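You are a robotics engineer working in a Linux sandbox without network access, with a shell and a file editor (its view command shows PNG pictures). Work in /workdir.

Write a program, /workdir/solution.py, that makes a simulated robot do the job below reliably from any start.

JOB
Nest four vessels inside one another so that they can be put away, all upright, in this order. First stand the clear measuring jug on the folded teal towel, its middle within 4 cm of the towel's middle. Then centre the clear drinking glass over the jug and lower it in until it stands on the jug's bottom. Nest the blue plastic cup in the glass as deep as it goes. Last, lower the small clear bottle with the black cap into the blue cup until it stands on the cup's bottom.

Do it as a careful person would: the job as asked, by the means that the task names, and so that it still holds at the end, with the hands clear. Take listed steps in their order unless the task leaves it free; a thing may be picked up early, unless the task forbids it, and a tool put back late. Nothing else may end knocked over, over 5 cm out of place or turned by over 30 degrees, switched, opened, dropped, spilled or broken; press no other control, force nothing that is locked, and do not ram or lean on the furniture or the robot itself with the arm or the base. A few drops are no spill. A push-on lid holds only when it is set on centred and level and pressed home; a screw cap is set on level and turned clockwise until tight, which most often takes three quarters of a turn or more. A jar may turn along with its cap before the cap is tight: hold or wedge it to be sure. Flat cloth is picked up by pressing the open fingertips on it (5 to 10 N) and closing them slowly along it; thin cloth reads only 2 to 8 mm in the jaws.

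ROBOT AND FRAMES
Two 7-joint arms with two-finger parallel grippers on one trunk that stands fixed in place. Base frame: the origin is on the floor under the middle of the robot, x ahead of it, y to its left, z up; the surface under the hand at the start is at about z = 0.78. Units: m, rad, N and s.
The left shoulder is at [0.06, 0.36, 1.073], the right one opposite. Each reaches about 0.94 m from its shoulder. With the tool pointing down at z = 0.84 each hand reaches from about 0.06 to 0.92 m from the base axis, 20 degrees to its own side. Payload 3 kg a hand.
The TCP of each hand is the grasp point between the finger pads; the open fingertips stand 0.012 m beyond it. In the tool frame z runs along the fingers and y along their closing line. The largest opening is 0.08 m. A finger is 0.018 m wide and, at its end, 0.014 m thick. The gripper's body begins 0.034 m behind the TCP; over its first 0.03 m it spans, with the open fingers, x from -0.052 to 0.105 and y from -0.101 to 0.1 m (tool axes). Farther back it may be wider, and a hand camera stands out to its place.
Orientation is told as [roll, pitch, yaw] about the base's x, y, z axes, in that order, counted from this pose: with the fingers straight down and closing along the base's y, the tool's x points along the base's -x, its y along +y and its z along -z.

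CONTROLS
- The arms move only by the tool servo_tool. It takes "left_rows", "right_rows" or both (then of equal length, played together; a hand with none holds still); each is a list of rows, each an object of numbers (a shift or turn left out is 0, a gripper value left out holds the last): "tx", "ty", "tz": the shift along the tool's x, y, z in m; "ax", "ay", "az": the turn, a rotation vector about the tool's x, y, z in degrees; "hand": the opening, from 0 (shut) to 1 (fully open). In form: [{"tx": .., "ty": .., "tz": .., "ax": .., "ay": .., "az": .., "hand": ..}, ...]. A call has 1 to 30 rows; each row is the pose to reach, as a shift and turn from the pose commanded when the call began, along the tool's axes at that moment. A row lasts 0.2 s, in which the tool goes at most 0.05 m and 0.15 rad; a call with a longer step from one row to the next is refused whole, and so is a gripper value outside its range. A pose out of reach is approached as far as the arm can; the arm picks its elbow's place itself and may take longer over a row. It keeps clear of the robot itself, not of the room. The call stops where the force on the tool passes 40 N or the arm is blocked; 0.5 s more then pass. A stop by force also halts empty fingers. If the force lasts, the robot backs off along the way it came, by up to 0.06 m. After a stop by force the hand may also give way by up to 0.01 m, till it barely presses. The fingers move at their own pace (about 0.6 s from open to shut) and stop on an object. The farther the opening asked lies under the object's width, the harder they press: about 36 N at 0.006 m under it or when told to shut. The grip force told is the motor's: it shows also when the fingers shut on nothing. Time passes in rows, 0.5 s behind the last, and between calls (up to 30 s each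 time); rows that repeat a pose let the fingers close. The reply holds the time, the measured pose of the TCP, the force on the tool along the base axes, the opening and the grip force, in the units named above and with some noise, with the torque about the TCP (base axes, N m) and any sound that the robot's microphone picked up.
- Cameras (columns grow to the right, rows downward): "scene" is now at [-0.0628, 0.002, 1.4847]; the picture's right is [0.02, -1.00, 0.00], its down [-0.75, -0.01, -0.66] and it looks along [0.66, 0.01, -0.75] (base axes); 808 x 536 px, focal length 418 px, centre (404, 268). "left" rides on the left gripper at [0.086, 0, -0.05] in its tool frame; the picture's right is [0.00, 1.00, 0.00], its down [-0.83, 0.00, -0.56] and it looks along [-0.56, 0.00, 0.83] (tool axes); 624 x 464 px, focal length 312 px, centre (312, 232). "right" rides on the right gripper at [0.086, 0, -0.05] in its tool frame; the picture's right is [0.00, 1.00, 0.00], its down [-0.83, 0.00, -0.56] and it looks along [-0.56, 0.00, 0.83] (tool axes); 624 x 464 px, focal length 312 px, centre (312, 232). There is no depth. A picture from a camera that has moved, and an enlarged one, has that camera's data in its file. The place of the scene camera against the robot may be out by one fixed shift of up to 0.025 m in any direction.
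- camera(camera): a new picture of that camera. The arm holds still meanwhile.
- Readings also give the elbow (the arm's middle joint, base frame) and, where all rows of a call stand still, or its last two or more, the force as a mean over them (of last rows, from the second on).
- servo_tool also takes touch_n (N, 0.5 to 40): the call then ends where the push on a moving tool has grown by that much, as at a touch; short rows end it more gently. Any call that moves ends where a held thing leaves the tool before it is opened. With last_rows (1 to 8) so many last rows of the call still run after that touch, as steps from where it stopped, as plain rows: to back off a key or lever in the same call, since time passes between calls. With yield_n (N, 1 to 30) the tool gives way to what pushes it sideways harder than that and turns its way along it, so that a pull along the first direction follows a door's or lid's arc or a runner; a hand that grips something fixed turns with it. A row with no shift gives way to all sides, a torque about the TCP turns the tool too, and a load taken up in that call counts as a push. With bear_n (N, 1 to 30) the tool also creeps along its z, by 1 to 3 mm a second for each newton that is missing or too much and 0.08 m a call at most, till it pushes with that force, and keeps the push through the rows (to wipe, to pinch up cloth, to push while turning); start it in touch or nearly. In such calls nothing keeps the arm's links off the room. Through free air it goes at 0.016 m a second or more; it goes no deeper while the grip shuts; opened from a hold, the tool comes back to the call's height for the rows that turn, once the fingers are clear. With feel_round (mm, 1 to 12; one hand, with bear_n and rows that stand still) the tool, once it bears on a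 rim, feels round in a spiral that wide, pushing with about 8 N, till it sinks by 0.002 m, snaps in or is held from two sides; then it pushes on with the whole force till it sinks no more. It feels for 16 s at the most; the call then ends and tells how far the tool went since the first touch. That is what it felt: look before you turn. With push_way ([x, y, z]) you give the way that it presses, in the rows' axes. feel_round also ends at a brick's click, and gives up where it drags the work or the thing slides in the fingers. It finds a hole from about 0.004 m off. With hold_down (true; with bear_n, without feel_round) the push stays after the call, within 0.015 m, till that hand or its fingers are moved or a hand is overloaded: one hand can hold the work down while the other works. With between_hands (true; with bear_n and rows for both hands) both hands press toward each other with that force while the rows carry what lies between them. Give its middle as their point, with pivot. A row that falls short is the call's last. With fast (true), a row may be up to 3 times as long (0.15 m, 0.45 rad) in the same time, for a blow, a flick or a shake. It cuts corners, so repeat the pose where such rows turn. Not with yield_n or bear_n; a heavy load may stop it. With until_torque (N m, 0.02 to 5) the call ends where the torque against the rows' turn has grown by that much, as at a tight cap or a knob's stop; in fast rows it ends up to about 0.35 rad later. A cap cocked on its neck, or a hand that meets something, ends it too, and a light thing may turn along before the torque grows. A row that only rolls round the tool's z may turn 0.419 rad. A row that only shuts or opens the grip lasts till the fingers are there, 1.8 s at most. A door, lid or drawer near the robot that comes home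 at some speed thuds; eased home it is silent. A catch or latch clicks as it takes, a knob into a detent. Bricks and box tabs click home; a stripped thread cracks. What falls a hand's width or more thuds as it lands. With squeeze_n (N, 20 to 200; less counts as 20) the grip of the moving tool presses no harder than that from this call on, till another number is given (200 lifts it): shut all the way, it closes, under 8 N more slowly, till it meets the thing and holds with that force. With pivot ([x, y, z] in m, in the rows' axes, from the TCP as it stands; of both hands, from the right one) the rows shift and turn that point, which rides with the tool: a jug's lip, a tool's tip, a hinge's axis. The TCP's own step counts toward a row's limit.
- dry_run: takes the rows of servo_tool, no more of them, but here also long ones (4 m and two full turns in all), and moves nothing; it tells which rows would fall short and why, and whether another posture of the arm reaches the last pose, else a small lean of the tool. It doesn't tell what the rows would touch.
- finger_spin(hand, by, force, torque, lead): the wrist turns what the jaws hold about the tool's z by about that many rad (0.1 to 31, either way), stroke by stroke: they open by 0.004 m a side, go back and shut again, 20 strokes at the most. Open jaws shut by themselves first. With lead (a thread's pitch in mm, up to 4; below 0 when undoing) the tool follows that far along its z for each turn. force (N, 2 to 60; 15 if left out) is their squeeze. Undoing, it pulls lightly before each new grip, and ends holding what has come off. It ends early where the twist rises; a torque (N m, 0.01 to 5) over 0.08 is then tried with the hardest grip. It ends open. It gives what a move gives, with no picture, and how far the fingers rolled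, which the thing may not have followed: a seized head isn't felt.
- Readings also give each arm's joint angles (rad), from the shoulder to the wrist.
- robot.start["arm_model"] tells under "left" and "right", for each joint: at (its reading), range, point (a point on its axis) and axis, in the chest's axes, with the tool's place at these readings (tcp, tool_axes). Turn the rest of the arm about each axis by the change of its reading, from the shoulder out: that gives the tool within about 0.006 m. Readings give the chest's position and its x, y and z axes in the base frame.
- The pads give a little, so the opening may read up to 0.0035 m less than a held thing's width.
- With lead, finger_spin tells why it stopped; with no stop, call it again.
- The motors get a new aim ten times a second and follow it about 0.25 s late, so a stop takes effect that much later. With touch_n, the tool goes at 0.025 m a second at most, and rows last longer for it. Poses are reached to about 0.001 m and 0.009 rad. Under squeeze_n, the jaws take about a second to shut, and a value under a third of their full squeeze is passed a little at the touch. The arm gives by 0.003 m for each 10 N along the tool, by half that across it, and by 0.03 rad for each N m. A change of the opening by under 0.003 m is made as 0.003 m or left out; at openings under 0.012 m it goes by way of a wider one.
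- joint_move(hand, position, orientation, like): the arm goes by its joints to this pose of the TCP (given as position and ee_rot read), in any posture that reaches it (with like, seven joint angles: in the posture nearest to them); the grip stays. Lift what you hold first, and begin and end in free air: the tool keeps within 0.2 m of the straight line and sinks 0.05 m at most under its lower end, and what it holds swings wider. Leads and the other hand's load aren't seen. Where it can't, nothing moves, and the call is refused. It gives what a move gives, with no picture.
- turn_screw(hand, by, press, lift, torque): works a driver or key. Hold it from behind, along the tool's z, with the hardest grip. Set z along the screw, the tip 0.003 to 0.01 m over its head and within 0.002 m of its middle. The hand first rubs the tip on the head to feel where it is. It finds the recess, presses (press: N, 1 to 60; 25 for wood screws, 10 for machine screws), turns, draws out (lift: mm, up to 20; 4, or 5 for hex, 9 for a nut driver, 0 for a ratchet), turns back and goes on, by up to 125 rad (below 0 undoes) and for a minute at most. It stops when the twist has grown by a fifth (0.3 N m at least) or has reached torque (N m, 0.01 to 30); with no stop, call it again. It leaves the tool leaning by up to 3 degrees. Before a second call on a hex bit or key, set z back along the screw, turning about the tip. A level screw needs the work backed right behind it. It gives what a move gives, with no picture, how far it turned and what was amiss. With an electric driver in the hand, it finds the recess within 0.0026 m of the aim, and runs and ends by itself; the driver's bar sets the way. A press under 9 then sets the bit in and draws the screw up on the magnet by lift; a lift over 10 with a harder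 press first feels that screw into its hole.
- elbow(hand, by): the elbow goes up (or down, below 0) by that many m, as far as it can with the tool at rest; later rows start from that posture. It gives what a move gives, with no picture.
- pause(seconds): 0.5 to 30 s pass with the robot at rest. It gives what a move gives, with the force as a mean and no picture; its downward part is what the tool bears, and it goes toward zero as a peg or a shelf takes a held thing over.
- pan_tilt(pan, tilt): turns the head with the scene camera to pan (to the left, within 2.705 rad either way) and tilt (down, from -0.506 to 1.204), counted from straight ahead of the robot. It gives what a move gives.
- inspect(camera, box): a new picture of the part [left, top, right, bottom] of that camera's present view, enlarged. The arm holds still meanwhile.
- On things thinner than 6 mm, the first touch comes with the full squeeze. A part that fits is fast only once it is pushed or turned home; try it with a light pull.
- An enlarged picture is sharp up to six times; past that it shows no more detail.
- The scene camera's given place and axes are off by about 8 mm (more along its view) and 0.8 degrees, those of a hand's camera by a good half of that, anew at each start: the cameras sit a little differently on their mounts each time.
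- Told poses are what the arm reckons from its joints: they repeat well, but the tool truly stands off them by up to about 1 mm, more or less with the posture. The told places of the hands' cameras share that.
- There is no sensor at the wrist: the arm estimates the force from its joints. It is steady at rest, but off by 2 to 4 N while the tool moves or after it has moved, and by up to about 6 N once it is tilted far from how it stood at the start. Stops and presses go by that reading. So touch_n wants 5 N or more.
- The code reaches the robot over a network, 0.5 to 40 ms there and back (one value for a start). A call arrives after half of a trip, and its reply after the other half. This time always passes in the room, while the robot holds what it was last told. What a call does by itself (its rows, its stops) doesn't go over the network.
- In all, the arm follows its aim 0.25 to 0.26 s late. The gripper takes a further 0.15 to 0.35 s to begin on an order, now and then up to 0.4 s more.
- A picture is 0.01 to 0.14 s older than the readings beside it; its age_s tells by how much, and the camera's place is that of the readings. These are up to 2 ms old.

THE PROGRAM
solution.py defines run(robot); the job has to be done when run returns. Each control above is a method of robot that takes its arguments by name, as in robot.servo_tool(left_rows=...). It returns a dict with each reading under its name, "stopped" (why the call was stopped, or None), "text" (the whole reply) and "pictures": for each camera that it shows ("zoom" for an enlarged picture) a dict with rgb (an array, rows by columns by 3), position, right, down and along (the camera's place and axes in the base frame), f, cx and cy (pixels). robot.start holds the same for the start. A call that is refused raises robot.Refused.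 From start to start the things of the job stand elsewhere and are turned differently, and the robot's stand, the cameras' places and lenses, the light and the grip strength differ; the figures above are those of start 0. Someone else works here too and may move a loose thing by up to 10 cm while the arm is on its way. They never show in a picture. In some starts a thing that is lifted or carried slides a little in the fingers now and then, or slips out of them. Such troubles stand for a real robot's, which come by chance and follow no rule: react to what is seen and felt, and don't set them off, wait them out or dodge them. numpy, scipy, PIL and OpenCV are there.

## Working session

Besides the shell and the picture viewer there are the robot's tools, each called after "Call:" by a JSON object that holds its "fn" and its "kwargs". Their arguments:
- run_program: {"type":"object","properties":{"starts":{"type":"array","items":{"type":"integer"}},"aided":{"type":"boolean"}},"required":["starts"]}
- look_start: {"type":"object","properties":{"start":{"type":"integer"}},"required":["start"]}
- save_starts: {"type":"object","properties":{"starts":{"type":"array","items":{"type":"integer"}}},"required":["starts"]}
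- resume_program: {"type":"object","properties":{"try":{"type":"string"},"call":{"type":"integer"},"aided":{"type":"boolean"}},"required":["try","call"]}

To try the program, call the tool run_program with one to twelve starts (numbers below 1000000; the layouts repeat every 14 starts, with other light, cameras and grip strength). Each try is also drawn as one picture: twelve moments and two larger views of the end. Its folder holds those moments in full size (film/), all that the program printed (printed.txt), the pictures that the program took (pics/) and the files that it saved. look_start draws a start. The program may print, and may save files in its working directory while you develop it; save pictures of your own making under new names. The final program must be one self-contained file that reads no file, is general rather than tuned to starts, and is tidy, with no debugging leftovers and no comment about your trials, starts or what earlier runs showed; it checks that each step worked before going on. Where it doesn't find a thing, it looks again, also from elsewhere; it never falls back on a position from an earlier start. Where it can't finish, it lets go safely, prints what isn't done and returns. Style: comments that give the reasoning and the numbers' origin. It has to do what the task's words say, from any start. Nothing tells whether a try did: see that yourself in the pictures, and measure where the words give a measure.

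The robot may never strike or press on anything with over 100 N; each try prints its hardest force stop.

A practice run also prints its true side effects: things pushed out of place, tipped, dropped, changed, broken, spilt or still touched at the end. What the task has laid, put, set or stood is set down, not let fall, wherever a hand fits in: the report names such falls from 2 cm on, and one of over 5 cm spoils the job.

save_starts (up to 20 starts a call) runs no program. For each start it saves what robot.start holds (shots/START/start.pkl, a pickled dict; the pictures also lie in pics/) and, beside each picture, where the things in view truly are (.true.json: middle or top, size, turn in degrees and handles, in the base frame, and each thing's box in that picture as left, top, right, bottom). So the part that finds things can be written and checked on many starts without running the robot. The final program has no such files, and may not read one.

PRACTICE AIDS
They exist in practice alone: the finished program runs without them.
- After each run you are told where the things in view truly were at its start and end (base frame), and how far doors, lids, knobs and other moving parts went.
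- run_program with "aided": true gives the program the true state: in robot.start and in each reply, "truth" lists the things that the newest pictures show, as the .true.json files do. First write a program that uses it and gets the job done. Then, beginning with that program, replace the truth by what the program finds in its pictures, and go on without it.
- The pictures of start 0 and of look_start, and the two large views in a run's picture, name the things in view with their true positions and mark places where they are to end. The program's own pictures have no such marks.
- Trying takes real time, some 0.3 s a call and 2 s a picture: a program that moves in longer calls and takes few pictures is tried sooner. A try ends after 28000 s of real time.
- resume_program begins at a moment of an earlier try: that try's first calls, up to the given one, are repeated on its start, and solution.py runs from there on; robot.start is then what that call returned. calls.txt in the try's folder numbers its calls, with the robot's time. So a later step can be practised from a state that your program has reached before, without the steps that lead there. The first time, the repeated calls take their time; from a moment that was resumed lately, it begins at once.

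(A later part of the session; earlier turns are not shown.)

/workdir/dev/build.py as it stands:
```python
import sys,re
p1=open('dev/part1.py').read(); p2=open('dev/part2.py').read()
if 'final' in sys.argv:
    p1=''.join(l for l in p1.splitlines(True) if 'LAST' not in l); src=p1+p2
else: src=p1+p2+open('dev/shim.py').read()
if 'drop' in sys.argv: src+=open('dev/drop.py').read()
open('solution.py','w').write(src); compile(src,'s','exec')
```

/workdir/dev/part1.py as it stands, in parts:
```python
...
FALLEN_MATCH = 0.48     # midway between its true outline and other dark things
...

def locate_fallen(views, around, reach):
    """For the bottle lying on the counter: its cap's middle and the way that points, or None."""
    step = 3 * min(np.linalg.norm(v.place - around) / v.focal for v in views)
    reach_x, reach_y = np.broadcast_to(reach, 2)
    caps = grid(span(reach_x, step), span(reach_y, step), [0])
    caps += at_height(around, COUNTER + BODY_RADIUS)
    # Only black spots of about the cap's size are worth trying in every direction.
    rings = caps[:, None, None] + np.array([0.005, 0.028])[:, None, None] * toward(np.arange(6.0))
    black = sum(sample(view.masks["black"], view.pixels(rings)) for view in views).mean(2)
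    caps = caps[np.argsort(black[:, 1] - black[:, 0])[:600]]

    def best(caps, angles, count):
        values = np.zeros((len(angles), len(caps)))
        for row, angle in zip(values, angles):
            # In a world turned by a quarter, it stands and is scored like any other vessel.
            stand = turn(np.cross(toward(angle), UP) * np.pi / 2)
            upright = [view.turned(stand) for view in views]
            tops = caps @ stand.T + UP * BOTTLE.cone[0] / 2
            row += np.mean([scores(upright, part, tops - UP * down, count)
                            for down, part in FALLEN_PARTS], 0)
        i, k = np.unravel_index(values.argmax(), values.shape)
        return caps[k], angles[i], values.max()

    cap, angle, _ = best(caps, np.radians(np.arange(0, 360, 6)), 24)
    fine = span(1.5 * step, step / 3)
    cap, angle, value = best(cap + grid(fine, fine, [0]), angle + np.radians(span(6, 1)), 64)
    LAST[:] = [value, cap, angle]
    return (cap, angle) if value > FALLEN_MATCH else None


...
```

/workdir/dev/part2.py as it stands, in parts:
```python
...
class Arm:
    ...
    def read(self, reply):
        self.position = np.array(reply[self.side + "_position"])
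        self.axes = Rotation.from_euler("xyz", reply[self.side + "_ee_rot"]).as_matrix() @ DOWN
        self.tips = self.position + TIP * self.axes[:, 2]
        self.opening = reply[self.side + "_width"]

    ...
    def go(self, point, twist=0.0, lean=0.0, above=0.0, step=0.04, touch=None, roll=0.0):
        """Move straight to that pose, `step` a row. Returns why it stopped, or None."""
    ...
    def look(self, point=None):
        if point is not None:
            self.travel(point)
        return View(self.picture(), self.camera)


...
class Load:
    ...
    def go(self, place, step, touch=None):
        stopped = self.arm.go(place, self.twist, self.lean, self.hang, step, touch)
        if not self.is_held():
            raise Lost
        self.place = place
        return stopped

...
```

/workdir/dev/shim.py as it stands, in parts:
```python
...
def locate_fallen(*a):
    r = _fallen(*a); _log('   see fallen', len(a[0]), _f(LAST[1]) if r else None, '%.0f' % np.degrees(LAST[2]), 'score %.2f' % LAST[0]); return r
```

```bash
cd /workdir && cat dev/part2.py
```

```text
# ------------------------------------------------------------------------------ motion

TIP = 0.012                         # the fingertips stand this far beyond the TCP
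DOWN = np.diag([-1.0, 1.0, -1.0])   # the tool's axes at orientation [0, 0, 0]
TOUCH = 7.0                         # N: just above the 2 to 4 N error of a moving arm
# An empty hand travels with its tips 5 cm above the jug's rim on the towel.
TRAVEL = COUNTER + TOWEL_SIZE[2] + JUG.height + 0.05
# Turns of the hand about the vertical, away from facing outwards, the smallest first.
TWISTS = np.radians(sorted(range(-60, 61, 5), key=abs))


def pointing(heading, lean, roll=0.0):
    """Tool axes: fingers down, leaning towards `heading` about their closing line, and then
    rolled so that they point to the left of it."""
    return Rotation.from_euler("yxz", [-lean, roll, heading]).as_matrix() @ DOWN


class Arm:
    """One arm with its gripper and camera."""

    def __init__(self, robot, side):
        self.robot, self.side = robot, side
        self.sign = 1 if side == "left" else -1
        self.shoulder = np.array([0.06, 0.36 * self.sign, 1.073])
        self.camera = None
        self.read(robot.start)

    def read(self, reply):
        self.position = np.array(reply[self.side + "_position"])
        self.axes = Rotation.from_euler("xyz", reply[self.side + "_ee_rot"]).as_matrix() @ DOWN
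        self.tips = self.position + TIP * self.axes[:, 2]
        self.opening = reply[self.side + "_width"]

    def heading(self, point, twist=0.0):
        return bearing(self.shoulder, point) + twist

    def reaches(self, position, axes):
        """Whether the wrist stays in reach. By the arm model it lies 0.207 m behind the TCP
        and 0.088 m off the tool's axis, and the stretched arm ends just beyond 0.712 m."""
        wrist = position - 0.207 * axes[:, 2] - self.shoulder
        along = wrist @ axes[:, 2]
        return np.hypot(along, np.linalg.norm(wrist - along * axes[:, 2]) - 0.088) < 0.712

    def pose(self, point, twist=0.0, lean=0.0, above=0.0, roll=0.0):
        """TCP position, axes and lean that put the fingertips `above` over `point`.

        Where that is out of reach, hand and load lean further outwards about `point`.
        """
        heading = self.heading(point, twist)
        for more in np.radians(np.arange(0, 35, 0.5)):
            axes = pointing(heading, lean + more, roll)
            position = point - above * pointing(heading, more)[:, 2] - TIP * axes[:, 2]
            if self.reaches(position, axes):
                break
        return position, axes, lean + more

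    def go(self, point, twist=0.0, lean=0.0, above=0.0, step=0.04, touch=None, roll=0.0):
        """Move straight to that pose, `step` a row. Returns why it stopped, or None."""
        position, axes, _ = self.pose(point, twist, lean, above, roll)
        shift = self.axes.T @ (position - self.position)
        rotation = Rotation.from_matrix(self.axes.T @ axes).as_rotvec()
        needed = max(np.linalg.norm(shift) / step, np.linalg.norm(rotation) / 0.14)
        count = int(np.clip(np.ceil(needed), 1, 30))
        whole = dict(zip(("tx", "ty", "tz", "ax", "ay", "az"), np.r_[shift, np.degrees(rotation)]))
        rows = [{key: float(value * (k + 1) / count) for key, value in whole.items()}
                for k in range(count)]
        return self.servo(rows, **({"touch_n": touch} if touch else {}))

    def servo(self, rows, **options):
        reply = self.robot.servo_tool(**{self.side + "_rows": rows}, **options)
        self.read(reply)
        return reply["stopped"]

    def fingers(self, opening):
        self.servo([{"hand": opening / FULLY_OPEN}])

    def rise(self):
        """Go straight up to the travelling height, keeping the hand's twist and lean."""
        twist = np.arctan2(-self.axes[0, 1], self.axes[1, 1]) - self.heading(self.tips)
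        lean = np.arcsin(-self.axes[2, 0])
        for z, step in ((self.tips[2] + 0.03, 0.01), (TRAVEL, 0.03)):
            if self.tips[2] < TRAVEL - 0.01:
                self.go(at_height(self.tips, min(z, TRAVEL)), twist, lean, step=step)

    def travel(self, point):
        """Take the empty hand there over everything, and open it to clear the camera's view."""
        self.rise()
        if self.go(at_height(point, max(point[2], TRAVEL))):
            raise Unfinished(f"the {self.side} arm was stopped on its way")
        if self.opening < FULLY_OPEN - 0.002:
            self.fingers(FULLY_OPEN)
        if self.opening < FULLY_OPEN - 0.01:
            raise Unfinished(f"something hangs on the {self.side} fingers")

    def park(self):
        self.travel(np.array([0.55, 0.42 * self.sign, 1.18]))

    def picture(self):
        return self.robot.camera(camera=self.side)["pictures"][self.side]

    def look(self, point=None):
        if point is not None:
            self.travel(point)
        return View(self.picture(), self.camera)


class Lost(Exception):
    """The vessel has slipped out of the fingers."""


class Hindered(Exception):
    """The vessel is still held, but cannot be set down where it should be."""


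class Load:
    """A vessel in a hand. Its places are those of the middle of its bottom."""

    def __init__(self, arm, vessel, place, twist, lean):
        self.arm, self.vessel, self.place, self.twist, self.lean = arm, vessel, place, twist, lean
        self.hang = arm.tips[2] - place[2]      # how far that lies below the fingertips

    def is_held(self):
        """Without the vessel the fingers run on to the opening asked for."""
        return self.vessel.held[0] < self.arm.opening < self.vessel.held[1]

    def over(self, floor):
        return self.arm.tips[2] - self.hang - floor[2]

    def go(self, place, step, touch=None):
        stopped = self.arm.go(place, self.twist, self.lean, self.hang, step, touch)
        if not self.is_held():
            raise Lost
        self.place = place
        return stopped

    def swing(self, place, twist):
        """Straight there through free air."""
        self.twist = twist
        stopped = self.go(place, 0.03)
        # A vessel that only slid in the fingers also ends the call; it can go on.
        if stopped and "left the tool" in stopped:
            stopped = self.go(place, 0.02)
        if stopped:
            self.place = self.arm.tips - UP * self.hang
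            raise Hindered(f"the {self.vessel.name} met something on its way")

    def carry(self, place, twist):
        """Straight up to the height of `place`, then across."""
        if place[2] != self.place[2]:
            self.swing(at_height(self.place, place[2]), self.twist)
        if apart(place, self.place) or twist != self.twist:
            self.swing(place, twist)

    def lower(self, floor):
        """Lower it by touch until it stands on `floor`.

        If it touches too early, a finger is most likely on a rim: the fit is tightest
        along the closing line, so it tries again a little to either side.
        """
        # Leaning fingers are off the middle at the rim above their tips, and meet it sooner.
        gap = self.vessel.gap + 0.025 * np.sin(self.lean)
        for attempt, nudge in enumerate((0, 0.0015, -0.0015, 0.003, -0.003, 0)):
            aim = floor + nudge * self.arm.axes[:, 1]
            if attempt:
                self.go(aim + UP * (self.over(floor) + 0.004), 0.004)
            # The last 3.4 cm, where fingers meet rims, go in short rows for a gentle touch.
            touched = self.over(floor) > 0.04 and self.go(aim + UP * 0.034, 0.01, TOUCH)
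            if not touched and not self.go(aim - UP * 0.012, 0.003, TOUCH):
                raise Hindered(f"nothing was felt under the {self.vessel.name}")
            if self.over(floor) < gap:
                return
        # If it has slid in the fingers, it hangs lower by up to the grip's depth.
        if self.over(floor) > gap + min(self.vessel.depth, 0.02):
            raise Hindered(f"the {self.vessel.name} did not go down far enough")

    def release(self):
        """Let go of a vessel that stands, and take the hand straight up."""
        # Fingers that leave a hard grip in one stroke can carry the vessel along, so they
        # first ease off by a little more than the 3.5 mm that the pads give.
        self.arm.fingers(self.arm.opening + np.copysign(0.004, self.vessel.free - self.arm.opening))
        self.arm.fingers(self.vessel.free)
        self.arm.rise()

    def release_in_cup(self):
        """Let go of the bottle where the fingers' roots are wedged in the glass's rim.

        They open 1.3 mm further for each mm that the hand goes back up, as far as the cup's
        wall. That the cap has sunk away from their ridged pads shows in their closing past it.
        """
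        for lift in (0.0025, 0.0015, 0.0015, 0.002):
            self.arm.servo([{"tz": -lift}])
            self.arm.fingers(CUP.grip)
            self.arm.fingers(0.02)
            if not self.is_held():
                return self.arm.rise()
        raise Hindered("the bottle stays in the fingers")


# --------------------------------------------------------------------------------- job

MOVED = 0.13        # search reach: someone may move a thing by 10 cm, and sightings err by 2 or 3


def clears_jug(heading, handle, margin=0):
    """Whether a hand over the jug has neither handle nor spout under its camera, which hangs
    on the side towards the robot and dips below the rim when the hand leans."""
    return 20 + margin <= degrees_between(heading, handle) <= 140 - margin


class Job:
    """What is known about the things, and the steps that nest them."""

    # Fingertip x and z of the rows of places from which the counter is searched.
    LOOKOUTS = ((0.62, 1.16), (0.52, 1.22), (0.70, 1.12))

    def __init__(self, robot):
        self.arms = [Arm(robot, "left"), Arm(robot, "right")]
        self.tops = {}          # middle of each vessel's top, as last seen
        self.towel = None       # middle of the towel's top
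        self.handle = 0.0       # direction of the jug's handle
        self.nester = None      # the arm on the side of the glass, which watches the nest
        self.standing = 0       # how many vessels, in order, were seen to stand as asked
        self.load = None        # what a hand holds
        self.fallen = None      # cap and direction of the bottle, while it lies on its side
        self.missed = None      # where a load last arrived without seeing its place

    def arm_at(self, point):
        """The arm that works at this point."""
        if self.in_nest(point):
            return self.use(self.nester)
        return self.use(min(self.arms, key=lambda arm: apart(arm.shoulder, point)))

    def use(self, arm):
        """This arm, with the other one out of its way."""
        for other in self.arms:
            if other is not arm and other.tips[1] * other.sign < 0.4:
                other.park()
        return arm

    def in_nest(self, top):
        return self.standing > 0 and apart(top, self.tops[JUG]) < JUG.cone[1]

    def survey(self, vessels):
        """Search the whole counter for these vessels and the towel."""
        # From its front edge to the things that line the wall, and from end to end.
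        middle, reach = np.array([0.75, 0.0, COUNTER]), (0.25, 0.7)
        missing, self.fallen = list(vessels), None
        for x, z in self.LOOKOUTS:
            views = []
            for arm in self.arms:
                pictures = []
                for y in (0.2, 0.35, 0.5):
                    arm.travel(np.array([x, y * arm.sign, z]))
                    pictures.append(arm.picture())
                if arm.camera is None:
                    arm.camera = camera_error(pictures)
                if arm.camera is not None:
                    views += [View(picture, arm.camera) for picture in pictures]
            if any(arm.camera is None for arm in self.arms):
                continue
            for vessel in list(missing):
                top = locate(views, vessel, middle + UP * vessel.height, reach)
                if top is not None:
                    self.tops[vessel] = top
                    missing.remove(vessel)
            if missing == [BOTTLE] and BOTTLE in self.tops:
                self.fallen = locate_fallen(views, middle, reach)
                missing = [] if self.fallen else missing
            if self.towel is None:
                self.towel = locate_towel(views, middle, reach)
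            if not missing and self.towel is not None:
                return
        raise Unfinished(f"the {missing[0].name} was not found upright" if missing
                         else "the towel was not found")

    def floor_for(self, vessel):
        """Where the middle of the vessel's bottom belongs."""
        if vessel is not JUG:
            outer = ORDER[ORDER.index(vessel) - 1]
            return self.tops[outer] + UP * (outer.floor - outer.height)
        # A far towel makes the hand lean. Of the 4 cm allowed, 1.7 go towards the nesting
        # arm, 0.7 to the doubt whether the handle counts for the jug's middle, and the
        # rest is left for the towel's uneven outline.
        inwards = np.clip(apart(self.towel, self.nester.shoulder) - 0.77, 0, 0.017)
        return (self.towel - inwards * toward(self.nester.heading(self.towel))
                - (HANDLE_OUT - SPOUT_OUT) / 4 * toward(self.handle))

    def twists_for(self, arm, vessel, top):
        """The hand's twist for taking the vessel and for setting it down."""
        if vessel is JUG:
            # No finger may spread into the spout, and the jug is turned for the nesting hand.
            take = next(t for t in TWISTS if clears_jug(arm.heading(top, t), self.handle)
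                        and abs(degrees_between(arm.heading(top, t), self.handle) - 90) >= 20)
            carried = self.handle - arm.heading(top, take) + arm.heading(self.towel)
            return take, next(t for t in TWISTS
                              if clears_jug(self.nester.heading(self.towel), carried + t, 5))
        put = next(t for t in TWISTS if clears_jug(arm.heading(self.tops[JUG], t), self.handle))
        if self.in_nest(top):
            return put, put
        return max(TWISTS, key=lambda t: self.room(arm, top, t)), put

    def room(self, arm, point, twist):
        """From the gripper's body (as given, 3 cm more for leaning) to the jug and its handle.

        More than 1.5 cm is not needed, and counts as no better.
        """
        jug = self.tops[JUG]
        parts = np.array([jug, jug + (HANDLE_OUT - HANDLE_OVAL[0]) * toward(self.handle)])
        xy = ((parts - point) @ pointing(arm.heading(point, twist), 0))[:, :2]
        outside = xy - np.clip(xy, [-0.052, -0.101], [0.135, 0.101])
        return min(0.015, *(np.linalg.norm(outside, axis=1) - [SPOUT_OUT, HANDLE_OVAL[0]]))

    def grip(self, arm, vessel, place, twist, lean):
        """Shut or spread the fingers on the vessel. Returns whether they hold it."""
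        arm.fingers(vessel.grip)
        self.load = Load(arm, vessel, place, twist, lean)
        if not self.load.is_held():
            self.load = None
            arm.fingers(vessel.free)
        return self.load is not None

    def take_fallen(self, arm, cap, angle, twist, lean):
        """Pinch the lying bottle's cap, closing across it, and draw back along the fingers.

        Returns whether it is held.
        """
        # It may have rolled beyond the reach of an upright hand. The hand then tilts away from
        # the shoulder, partly about its closing line and partly round the bottle.
        tilt = arm.pose(cap + 0.01 * toward(arm.heading(cap)))[2]
        lean, roll = lean + tilt * np.cos(twist), -tilt * np.sin(twist)
        along = pointing(arm.heading(cap, twist), lean, roll)[:, 2]
        arm.travel(cap)
        for back in (0.15, 0.06):
            arm.go(cap - back * along, twist, lean, roll=roll)
        near = locate_fallen([arm.look()], cap, 0.025)
        if near is None or apart(near[0], cap) > 0.02 or degrees_between(near[1], angle) > 15:
            return False
        cap, twist = near[0], twist + wrapped(near[1] - angle)
        along = pointing(arm.heading(cap, twist), lean, roll)[:, 2]
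        arm.go(cap - 0.04 * along, twist, lean, roll=roll)
        # This puts the pads on the cap's axis, and 2 mm further from the bottle's shoulder.
        tips = cap + 0.009 * along + 0.002 * toward(near[1])
        # Opened 6 mm a side, a rolled hand's lower finger stays above the counter.
        arm.fingers(0.045)
        arm.go(tips, twist, lean, step=0.01, touch=TOUCH + 2, roll=roll)
        held = (np.linalg.norm(arm.tips - tips) < 0.004
                and self.grip(arm, BOTTLE, at_height(tips, COUNTER), twist, lean))
        arm.go(tips - 0.07 * along, twist, lean, step=0.02, roll=roll)
        return held

    def right_bottle(self, cap, angle):
        """Stand the fallen bottle up again where it stood, since that place is clear.

        A quarter turn of the hand rights it, from leaning 40 degrees back to 50 forwards:
        at both ends the gripper's body stays 1.7 cm above the counter. The wrist allows
        these leans only across the arm's heading, so the bottle is first laid that way.
        """
        home, arm = at_height(self.tops[BOTTLE], COUNTER), self.arm_at(cap)
        across = arm.sign * np.pi / 2       # its cap, and so the leaning hand, away from the nest
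        twist = wrapped(angle - arm.heading(cap))
        if apart(cap, home) > 0.03 or degrees_between(twist, across) > 15:
            # Either way round will do, as far as the wrist turns and the jug leaves room.
            ways = [(t, end) for t, end in ((twist, across), (wrapped(twist + np.pi), -across))
                    if abs(t) < np.radians(120) and self.room(arm, cap, t) > 0.005]
            if not ways:
                raise Unfinished("the bottle lies too close to the jug to be picked up")
            twist, end = min(ways, key=lambda way: abs(way[0]))
            if not self.take_fallen(arm, cap, angle, twist, 0.0):
                return
            for way in (0.0, end):
                self.load.swing(home + UP * 0.07, way)
            self.set_down(home)
            cap, twist = at_height(home, cap[2]), across
        if self.take_fallen(arm, cap, arm.heading(cap, twist), twist, np.radians(-40)):
            self.load.swing(self.load.place + UP * 0.09, self.load.twist)
            # Upright, it hangs by its height less the 12 mm that the tips reach below its top.
            self.load.lean, self.load.hang = np.radians(50), BOTTLE.height - 0.012
            self.load.swing(home + UP * 0.04, -across * 2 / 3)
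            self.set_down(home)

    def take(self, vessel):
        """Grip the vessel. Returns the hand's twist for setting it down.

        It may be moved meanwhile, so it is seen from above, from close by and with the
        fingers at it, and the approach begins anew whenever two sightings disagree.
        """
        missed = None
        for _ in range(10):
            known = self.tops[vessel]
            arm = self.arm_at(known)
            above = arm.look(known + UP * 0.11)
            top = locate([above], vessel, known, MOVED)
            if top is None:
                self.survey([vessel])
                if self.fallen:
                    self.right_bottle(*self.fallen)
                continue
            self.tops[vessel] = top
            if apart(top, known) > 0.02:
                continue
            if vessel is BOTTLE and self.in_nest(top):
                raise Unfinished("the bottle is askew in the nest, where no finger gets round it")
            if vessel is JUG:
                # From straight above, a handle that points at the robot is out of the picture.
                aside = arm.look(top + UP * 0.16 - 0.1 * toward(arm.heading(top, 0.8)))
                self.handle = handle_direction([above, aside], top)
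            twist, end_twist = self.twists_for(arm, vessel, top)
            # One lean serves both ends, so that the vessel is upright at both.
            end = self.floor_for(vessel) + UP * (vessel.height - vessel.depth + 0.02)
            lean = max(arm.pose(top + UP * (0.01 - vessel.depth), twist)[2],
                       arm.pose(end, end_twist)[2])

            arm.go(top + UP * 0.045, twist, lean)
            top = locate([arm.look()], vessel, top, 0.02)
            if top is None or apart(top, self.tops[vessel]) > 0.006:
                continue
            self.tops[vessel] = top
            arm.fingers(vessel.free)
            arm.go(top + UP * 0.012, twist, lean, step=0.02)
            arm.go(top - UP * vessel.depth, twist, lean, step=0.01, touch=TOUCH + 2)
            if arm.tips[2] > top[2] - vessel.depth + 0.004:
                continue
            # If it is missed here and then found in the same place, the hand only hid it.
            if missed is None or apart(missed, top) > 0.004:
                still = locate([arm.look()], vessel, top, 0.02, hidden=0.3)
                if still is None or apart(still, top) > 0.008:
                    missed = top
                    continue
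            if self.grip(arm, vessel, top - UP * vessel.height, twist, lean):
                return end_twist
        raise Unfinished(f"the {vessel.name} could not be gripped")

    def set_down(self, floor):
        self.load.lower(floor)
        self.let_go()

    def let_go(self):
        if self.load.vessel is BOTTLE and self.in_nest(self.load.place):
            self.load.release_in_cup()
        else:
            self.load.release()
        self.load = None

    def move(self, vessel):
        """Fetch the vessel and set it where it belongs, or else back where it stood."""
        twist = self.take(vessel)
        origin, first_twist, arm = self.load.place, self.load.twist, self.load.arm
        if vessel is JUG:
            self.handle += arm.heading(self.towel, twist) - arm.heading(origin, first_twist)
        floor = self.floor_for(vessel)
        # High enough to clear the towel or the jug's rim even after sliding in the fingers.
        height = self.towel[2] + (0.035 if vessel is JUG else JUG.height + 0.022)
        try:
            self.bring(self.load, at_height(floor, height), twist)
            self.set_down(floor)
            self.tops[vessel] = floor + UP * vessel.height
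        except Hindered as why:
            print(f"Putting it back: {why}.")
            self.load.carry(at_height(origin, height), first_twist)
            self.set_down(origin)

    def bring(self, load, place, twist):
        """Carry the load over the towel or the nest, and see that this is still in its place."""
        arm = load.arm
        heading = arm.heading(place)
        # Where load and lean hide the view, it is free from a jug's width aside and a bit back.
        aside = 0.12 * toward(heading + arm.sign * np.pi / 2) - 0.04 * toward(heading)
        for offset in (0, aside):
            load.carry(place + offset, twist)
            if load.vessel is JUG:
                now = locate_towel([arm.look()], self.towel, MOVED)
                seen = now is not None and apart(now, self.towel) < 0.02
            else:
                now = locate([arm.look()], JUG, self.tops[JUG], 0.015, hidden=0.1)
                seen = now is not None and apart(now, self.tops[JUG]) < 0.005
            if seen:
                break
        # If it was missed before and the empty hand has found it there since, it is only hidden.
        if not seen and (self.missed is None or apart(self.missed, place) > 0.01):
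            self.missed = place
            if load.vessel is JUG:
                self.towel = None
            raise Hindered(f"the place for the {load.vessel.name} is not seen where it was")
        self.missed = None
        load.carry(place, twist)

    def review(self, vessel):
        """Measure the nest up to this vessel, and count how many stand as asked."""
        # As long as the jug is empty, it can be fetched again and set right.
        empty = not self.in_nest(self.tops[GLASS])
        if self.towel is None:
            self.survey([])
        arm, self.standing = self.use(self.nester), 0
        jug = self.floor_for(JUG) + UP * JUG.height if vessel is JUG else self.tops[JUG]
        # A faint outline at the expected place is believed only when a wide search has found
        # no better one. That limit is still well above what the bare towel scores.
        for reach, side, hidden in ((0.02, 0.8, 0.0), (MOVED, -0.8, 0.0), (0.02, 0.0, 0.2)):
            views = [arm.look(jug + UP * 0.045)]
            views.append(arm.look(jug + UP * 0.1 - 0.03 * toward(arm.heading(jug, side))))
            found = locate(views, JUG, jug, reach, hidden=hidden)
            if found is not None and apart(found, jug) < 0.03:
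                break
            if found is not None:
                jug = found
        else:
            if empty:
                return
            raise Unfinished("the jug is no longer seen on the towel")
        self.tops[JUG], self.handle = found, handle_direction(views, found)
        if empty:
            towel = locate_towel(views, self.towel, MOVED)
            if towel is not None and apart(towel, self.towel) > 0.02:
                self.towel = towel
            if self.jug_off_middle() > 0.032:       # 4 cm less the doubt about the towel's middle
                return
        self.standing = 1
        for inner in ORDER[1:ORDER.index(vessel) + 1]:
            seat = self.floor_for(inner) + UP * inner.height
            top = locate(views, inner, seat, 0.025, rise=0.02)
            if top is None:
                return
            # Too high by less than this, a vessel cannot be told from one that stands.
            if top[2] > seat[2] + 0.007:
                self.tops[inner] = top
                return
            # With its height known, the nearer view alone gives the place most exactly.
            near = locate(views[:1], inner, at_height(top, seat[2]), 0.006, hidden=0.3)
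            self.tops[inner] = at_height(top, seat[2]) if near is None else near
            # The glass has 14 mm of play in the jug; near the wall it is not centred.
            if inner is vessel and apart(self.tops[inner], seat) > 0.01:
                return
            self.standing += 1

    def jug_off_middle(self):
        """From the towel's middle to the jug's axis or to its middle with the handle."""
        axis = self.tops[JUG]
        with_handle = axis + (HANDLE_OUT - SPOUT_OUT) / 2 * toward(self.handle)
        return max(apart(axis, self.towel), apart(with_handle, self.towel))

    def work(self):
        self.survey(ORDER)
        self.nester = self.arm_at(self.tops[GLASS])
        for _ in range(3 * len(ORDER)):         # three attempts a vessel
            vessel = ORDER[self.standing]
            try:
                self.move(vessel)
            except Lost:
                print(f"The {vessel.name} slipped out of the fingers.")
                self.load = None
            self.review(vessel)
            if self.standing == len(ORDER):
                return
        raise Unfinished("too many attempts")

    def clear_hands(self):
        """Set down what is still held, straight below, and take both hands away."""
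        if self.load:
            self.load.arm.go(at_height(self.load.place, COUNTER - 0.005), self.load.twist,
                             self.load.lean, self.load.hang, 0.005, TOUCH)
            self.let_go()
        for arm in self.arms:
            arm.park()


def run(robot):
    job = Job(robot)
    try:
        job.work()
    except (Unfinished, Hindered, robot.Refused) as why:
        print(f"Stopped: {why}.")
    try:
        job.clear_hands()
    except (Unfinished, Hindered, robot.Refused) as why:
        print(f"The hands are not clear: {why}.")
    left = [vessel.name for vessel in ORDER[job.standing:]]
    if left:
        print("Not done: " + ", ".join(left) + " not in place.")
    elif job.jug_off_middle() > 0.04:
        print("Not done: the vessels are nested, but the jug is off the towel's middle.")
    else:
        print("Done: bottle in cup in glass in jug, on the towel.")
```

```bash
cd /workdir && cp dev/part1.py dev/part1_037.py && cp dev/part2.py dev/part2_037.py && cat dev/drop.py && cat dev/shim.py && cat dev/last.py && ls runs | tail -30 && cat runs/037_start9/printed.txt | tail -40
```

```text
# ---- development only: drop or tip the bottle once, to exercise the recovery ----
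_bring, _DROPPED = Job.bring, []
def _b(self, load, place, twist):
    if load.vessel is BOTTLE and not _DROPPED:
        _DROPPED.append(1); arm = load.arm
        rng = np.random.default_rng(int(abs(load.place[0]) * 1e6))
        if rng.random() < 0.45:
            h = rng.uniform(0.1, 0.16); ln = load.lean + np.radians(rng.uniform(8, 20)); tw = rng.uniform(-1.4, 1.4)
            _log('DROP from %.2f tw %.0f lean %.0f' % (h, np.degrees(tw), np.degrees(ln)))
            arm.go(load.place + UP * (h + 0.073), tw, ln)
        else:
            p = np.array([rng.uniform(0.81, 0.85), rng.uniform(-0.5, -0.25), COUNTER + 0.088])
            tw = rng.choice([-1, 1]) * rng.uniform(1.25, 1.75); ln = np.radians(42)
            roll = next(r for r in -np.sign(tw) * np.radians(np.arange(4, 40)) if abs(arm.pose(p, tw, ln, 0, r)[2] - ln) < 1e-6)
            _log('DROP far', _f(p), 'tw %.0f roll %.0f' % (np.degrees(tw), np.degrees(roll)))
            arm.go(load.place + UP * 0.16, 0); arm.go(p + UP * 0.06, tw, ln, roll=roll); arm.go(p, tw, ln, step=0.02, roll=roll)
        arm.fingers(0.06); arm.robot.pause(seconds=2); arm.servo([{"tz": -0.03}, {"tz": -0.06}, {"tz": -0.09}]); arm.fingers(0)
        raise Lost
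    return _bring(self, load, place, twist)
Job.bring = _b

# ---- development logging ----
_LOG = open('log.txt', 'w')
def _log(*a): print(*a, file=_LOG, flush=True)
_f = lambda v: np.round(v, 4).tolist() if v is not None else None
_servo, _go, _locate, _towel, _handle, _cam, _pic = Arm.servo, Arm.go, locate, locate_towel, handle_direction, camera_error, Arm.picture
def _s(self, rows, **o):
    reply = self.robot.servo_tool(**{self.side + "_rows": rows}, **o); self.read(reply); self._r = reply
    if 'tx' not in rows[0]: _log(self.side, 'fingers', round(rows[0].get('hand', 0) * 0.08, 4), 'tipz %.4f' % self.tips[2], '->', self.opening, 'F', reply[self.side + '_contact_force'], 't', reply['t'], reply['stopped'] or '')
    return reply['stopped']
def _g(self, point, twist=0.0, lean=0.0, above=0.0, step=0.04, touch=None, roll=0.0):
    p, _, l = self.pose(point, twist, lean, above, roll); st = _go(self, point, twist, lean, above, step, touch, roll)
    _log(self.side, 'go', _f(point), 'tw %.0f lean %.1f/%.1f%s' % (*np.degrees([twist, lean, l]), ' roll %.0f' % np.degrees(roll) if roll else ''), 'err', np.round((self.position - p) * 1e3, 1).tolist(), 'tipz %.4f' % self.tips[2], 'w', self.opening, 'F', self._r[self.side + '_contact_force'], 't', self._r['t'], (st or '')[17:75])
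    return st
def locate(views, vessel, around, reach, rise=0.0, hidden=0.0):
    r = _locate(views, vessel, around, reach, rise, hidden); _log('   see', vessel.name, len(views), reach, _f(r), 'score %.2f' % LAST[0]); return r
def locate_towel(*a):
    r = _towel(*a); _log('   see towel', _f(r), 'score %.2f' % LAST[0]); return r
def handle_direction(*a):
    r = _handle(*a); _log('   handle %.0f' % np.degrees(r)); return r
def camera_error(p):
    r = _cam(p); _log('   camera', _f(r)); return r
def _p(self):
    _log('   picture', self.side); return _pic(self)
Arm.servo, Arm.go, Arm.picture = _s, _g, _p
_fallen = locate_fallen
def locate_fallen(*a):
    r = _fallen(*a); _log('   see fallen', len(a[0]), _f(LAST[1]) if r else None, '%.0f' % np.degrees(LAST[2]), 'score %.2f' % LAST[0]); return r
import sys,glob,cv2,numpy as np
g=[]
for d in sys.argv[1:]:
    fs=sorted(f for f in glob.glob(d+'/pics/*.png') if 'scene' not in f)
    im=cv2.imread(fs[-2])[20:380,132:492].copy(); cv2.putText(im,d.split('/')[-1],(5,18),0,0.6,(0,0,255),2); g.append(im)
while len(g)%5: g.append(np.zeros_like(g[0]))
cv2.imwrite('/tmp/m1.png',np.vstack([np.hstack(g[k:k+5]) for k in range(0,len(g),5)]))
033_start71
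033_start72
033_start73
033_start74
034_start75
034_start76
034_start77
034_start78
034_start79
034_start80
034_start81
034_start82
034_start83
034_start84
034_start85
034_start86
035_start82
036_start82
037_start0
037_start1
037_start10
037_start11
037_start2
037_start3
037_start4
037_start5
037_start6
037_start7
037_start8
037_start9
The bottle slipped out of the fingers.
Stopped: the bottle was not found upright.
Not done: bottle not in place.
```

```bash
cd /workdir && diff dev/part1.py dev/part1_037.py && diff dev/part2.py dev/part2_037.py; grep -n "see fallen\|DROP" runs/037_start9/log.txt runs/037_start1/log.txt; ls runs/037_start9
```

```text
runs/037_start9/log.txt:133:DROP far [0.8369, -0.4448, 0.868] tw -91 roll 4
runs/037_start9/log.txt:170:   see fallen 6 None 84 score 0.42
runs/037_start9/log.txt:184:   see fallen 6 None 85 score 0.40
runs/037_start9/log.txt:198:   see fallen 6 None 87 score 0.41
runs/037_start1/log.txt:129:DROP from 0.10 tw -35 lean 9
runs/037_start1/log.txt:162:   see fallen 6 [0.9011, -0.1888, 0.804] 32 score 0.52
runs/037_start1/log.txt:167:   see fallen 1 None 122 score 0.29
runs/037_start1/log.txt:186:   see fallen 6 [0.9044, -0.1869, 0.804] 31 score 0.52
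runs/037_start1/log.txt:191:   see fallen 1 None 30 score 0.42
runs/037_start1/log.txt:210:   see fallen 6 [0.9045, -0.1871, 0.804] 31 score 0.51
runs/037_start1/log.txt:215:   see fallen 1 [0.9139, -0.18, 0.804] 32 score 0.48
runs/037_start1/log.txt:234:   see fallen 1 [0.7596, -0.2837, 0.804] 268 score 0.68
calls.txt
film
film.png
log.txt
pics
printed.txt
solution.py
```

```bash
cd /workdir && python3 - <<'E'
p='dev/part1.py'; s=open(p).read()
s=s.replace('''def locate_fallen(views, around, reach):
''','''def locate_fallen(views, around, reach, hidden=0.0):
''')
s=s.replace('''    return (cap, angle) if value > FALLEN_MATCH else None''','''    return (cap, angle) if value > FALLEN_MATCH * (1 - hidden) else None''')
open(p,'w').write(s)
p='dev/part2.py'; s=open(p).read()
old='''                self.fallen = locate_fallen(views, middle, reach)
'''
new='''                # At the last a partly hidden outline will do: a close look checks it anyway.
                last = (x, z) == self.LOOKOUTS[-1]
                self.fallen = locate_fallen(views, middle, reach, hidden=0.2 if last else 0.0)
'''
assert old in s; s=s.replace(old,new)
old='''        for back in (0.15, 0.06):
            arm.go(cap - back * along, twist, lean, roll=roll)
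        near = locate_fallen([arm.look()], cap, 0.025)
'''
new='''        # From close by, its body can hide the cap; the view from farther back is steeper.
        views = []
        for back in (0.15, 0.06):
            arm.go(cap - back * along, twist, lean, roll=roll)
            views.append(arm.look())
        near = locate_fallen(views, cap, 0.025, hidden=0.1)
'''
assert old in s; s=s.replace(old,new)
open(p,'w').write(s)
E
sed -i 's/^def locate_fallen(\*a):/def locate_fallen(*a, **k):/; s/r = _fallen(\*a);/r = _fallen(*a, **k);/' dev/shim.py && python3 dev/build.py drop && awk 'length>100' dev/part1.py dev/part2.py
```

```text
(no output)
```

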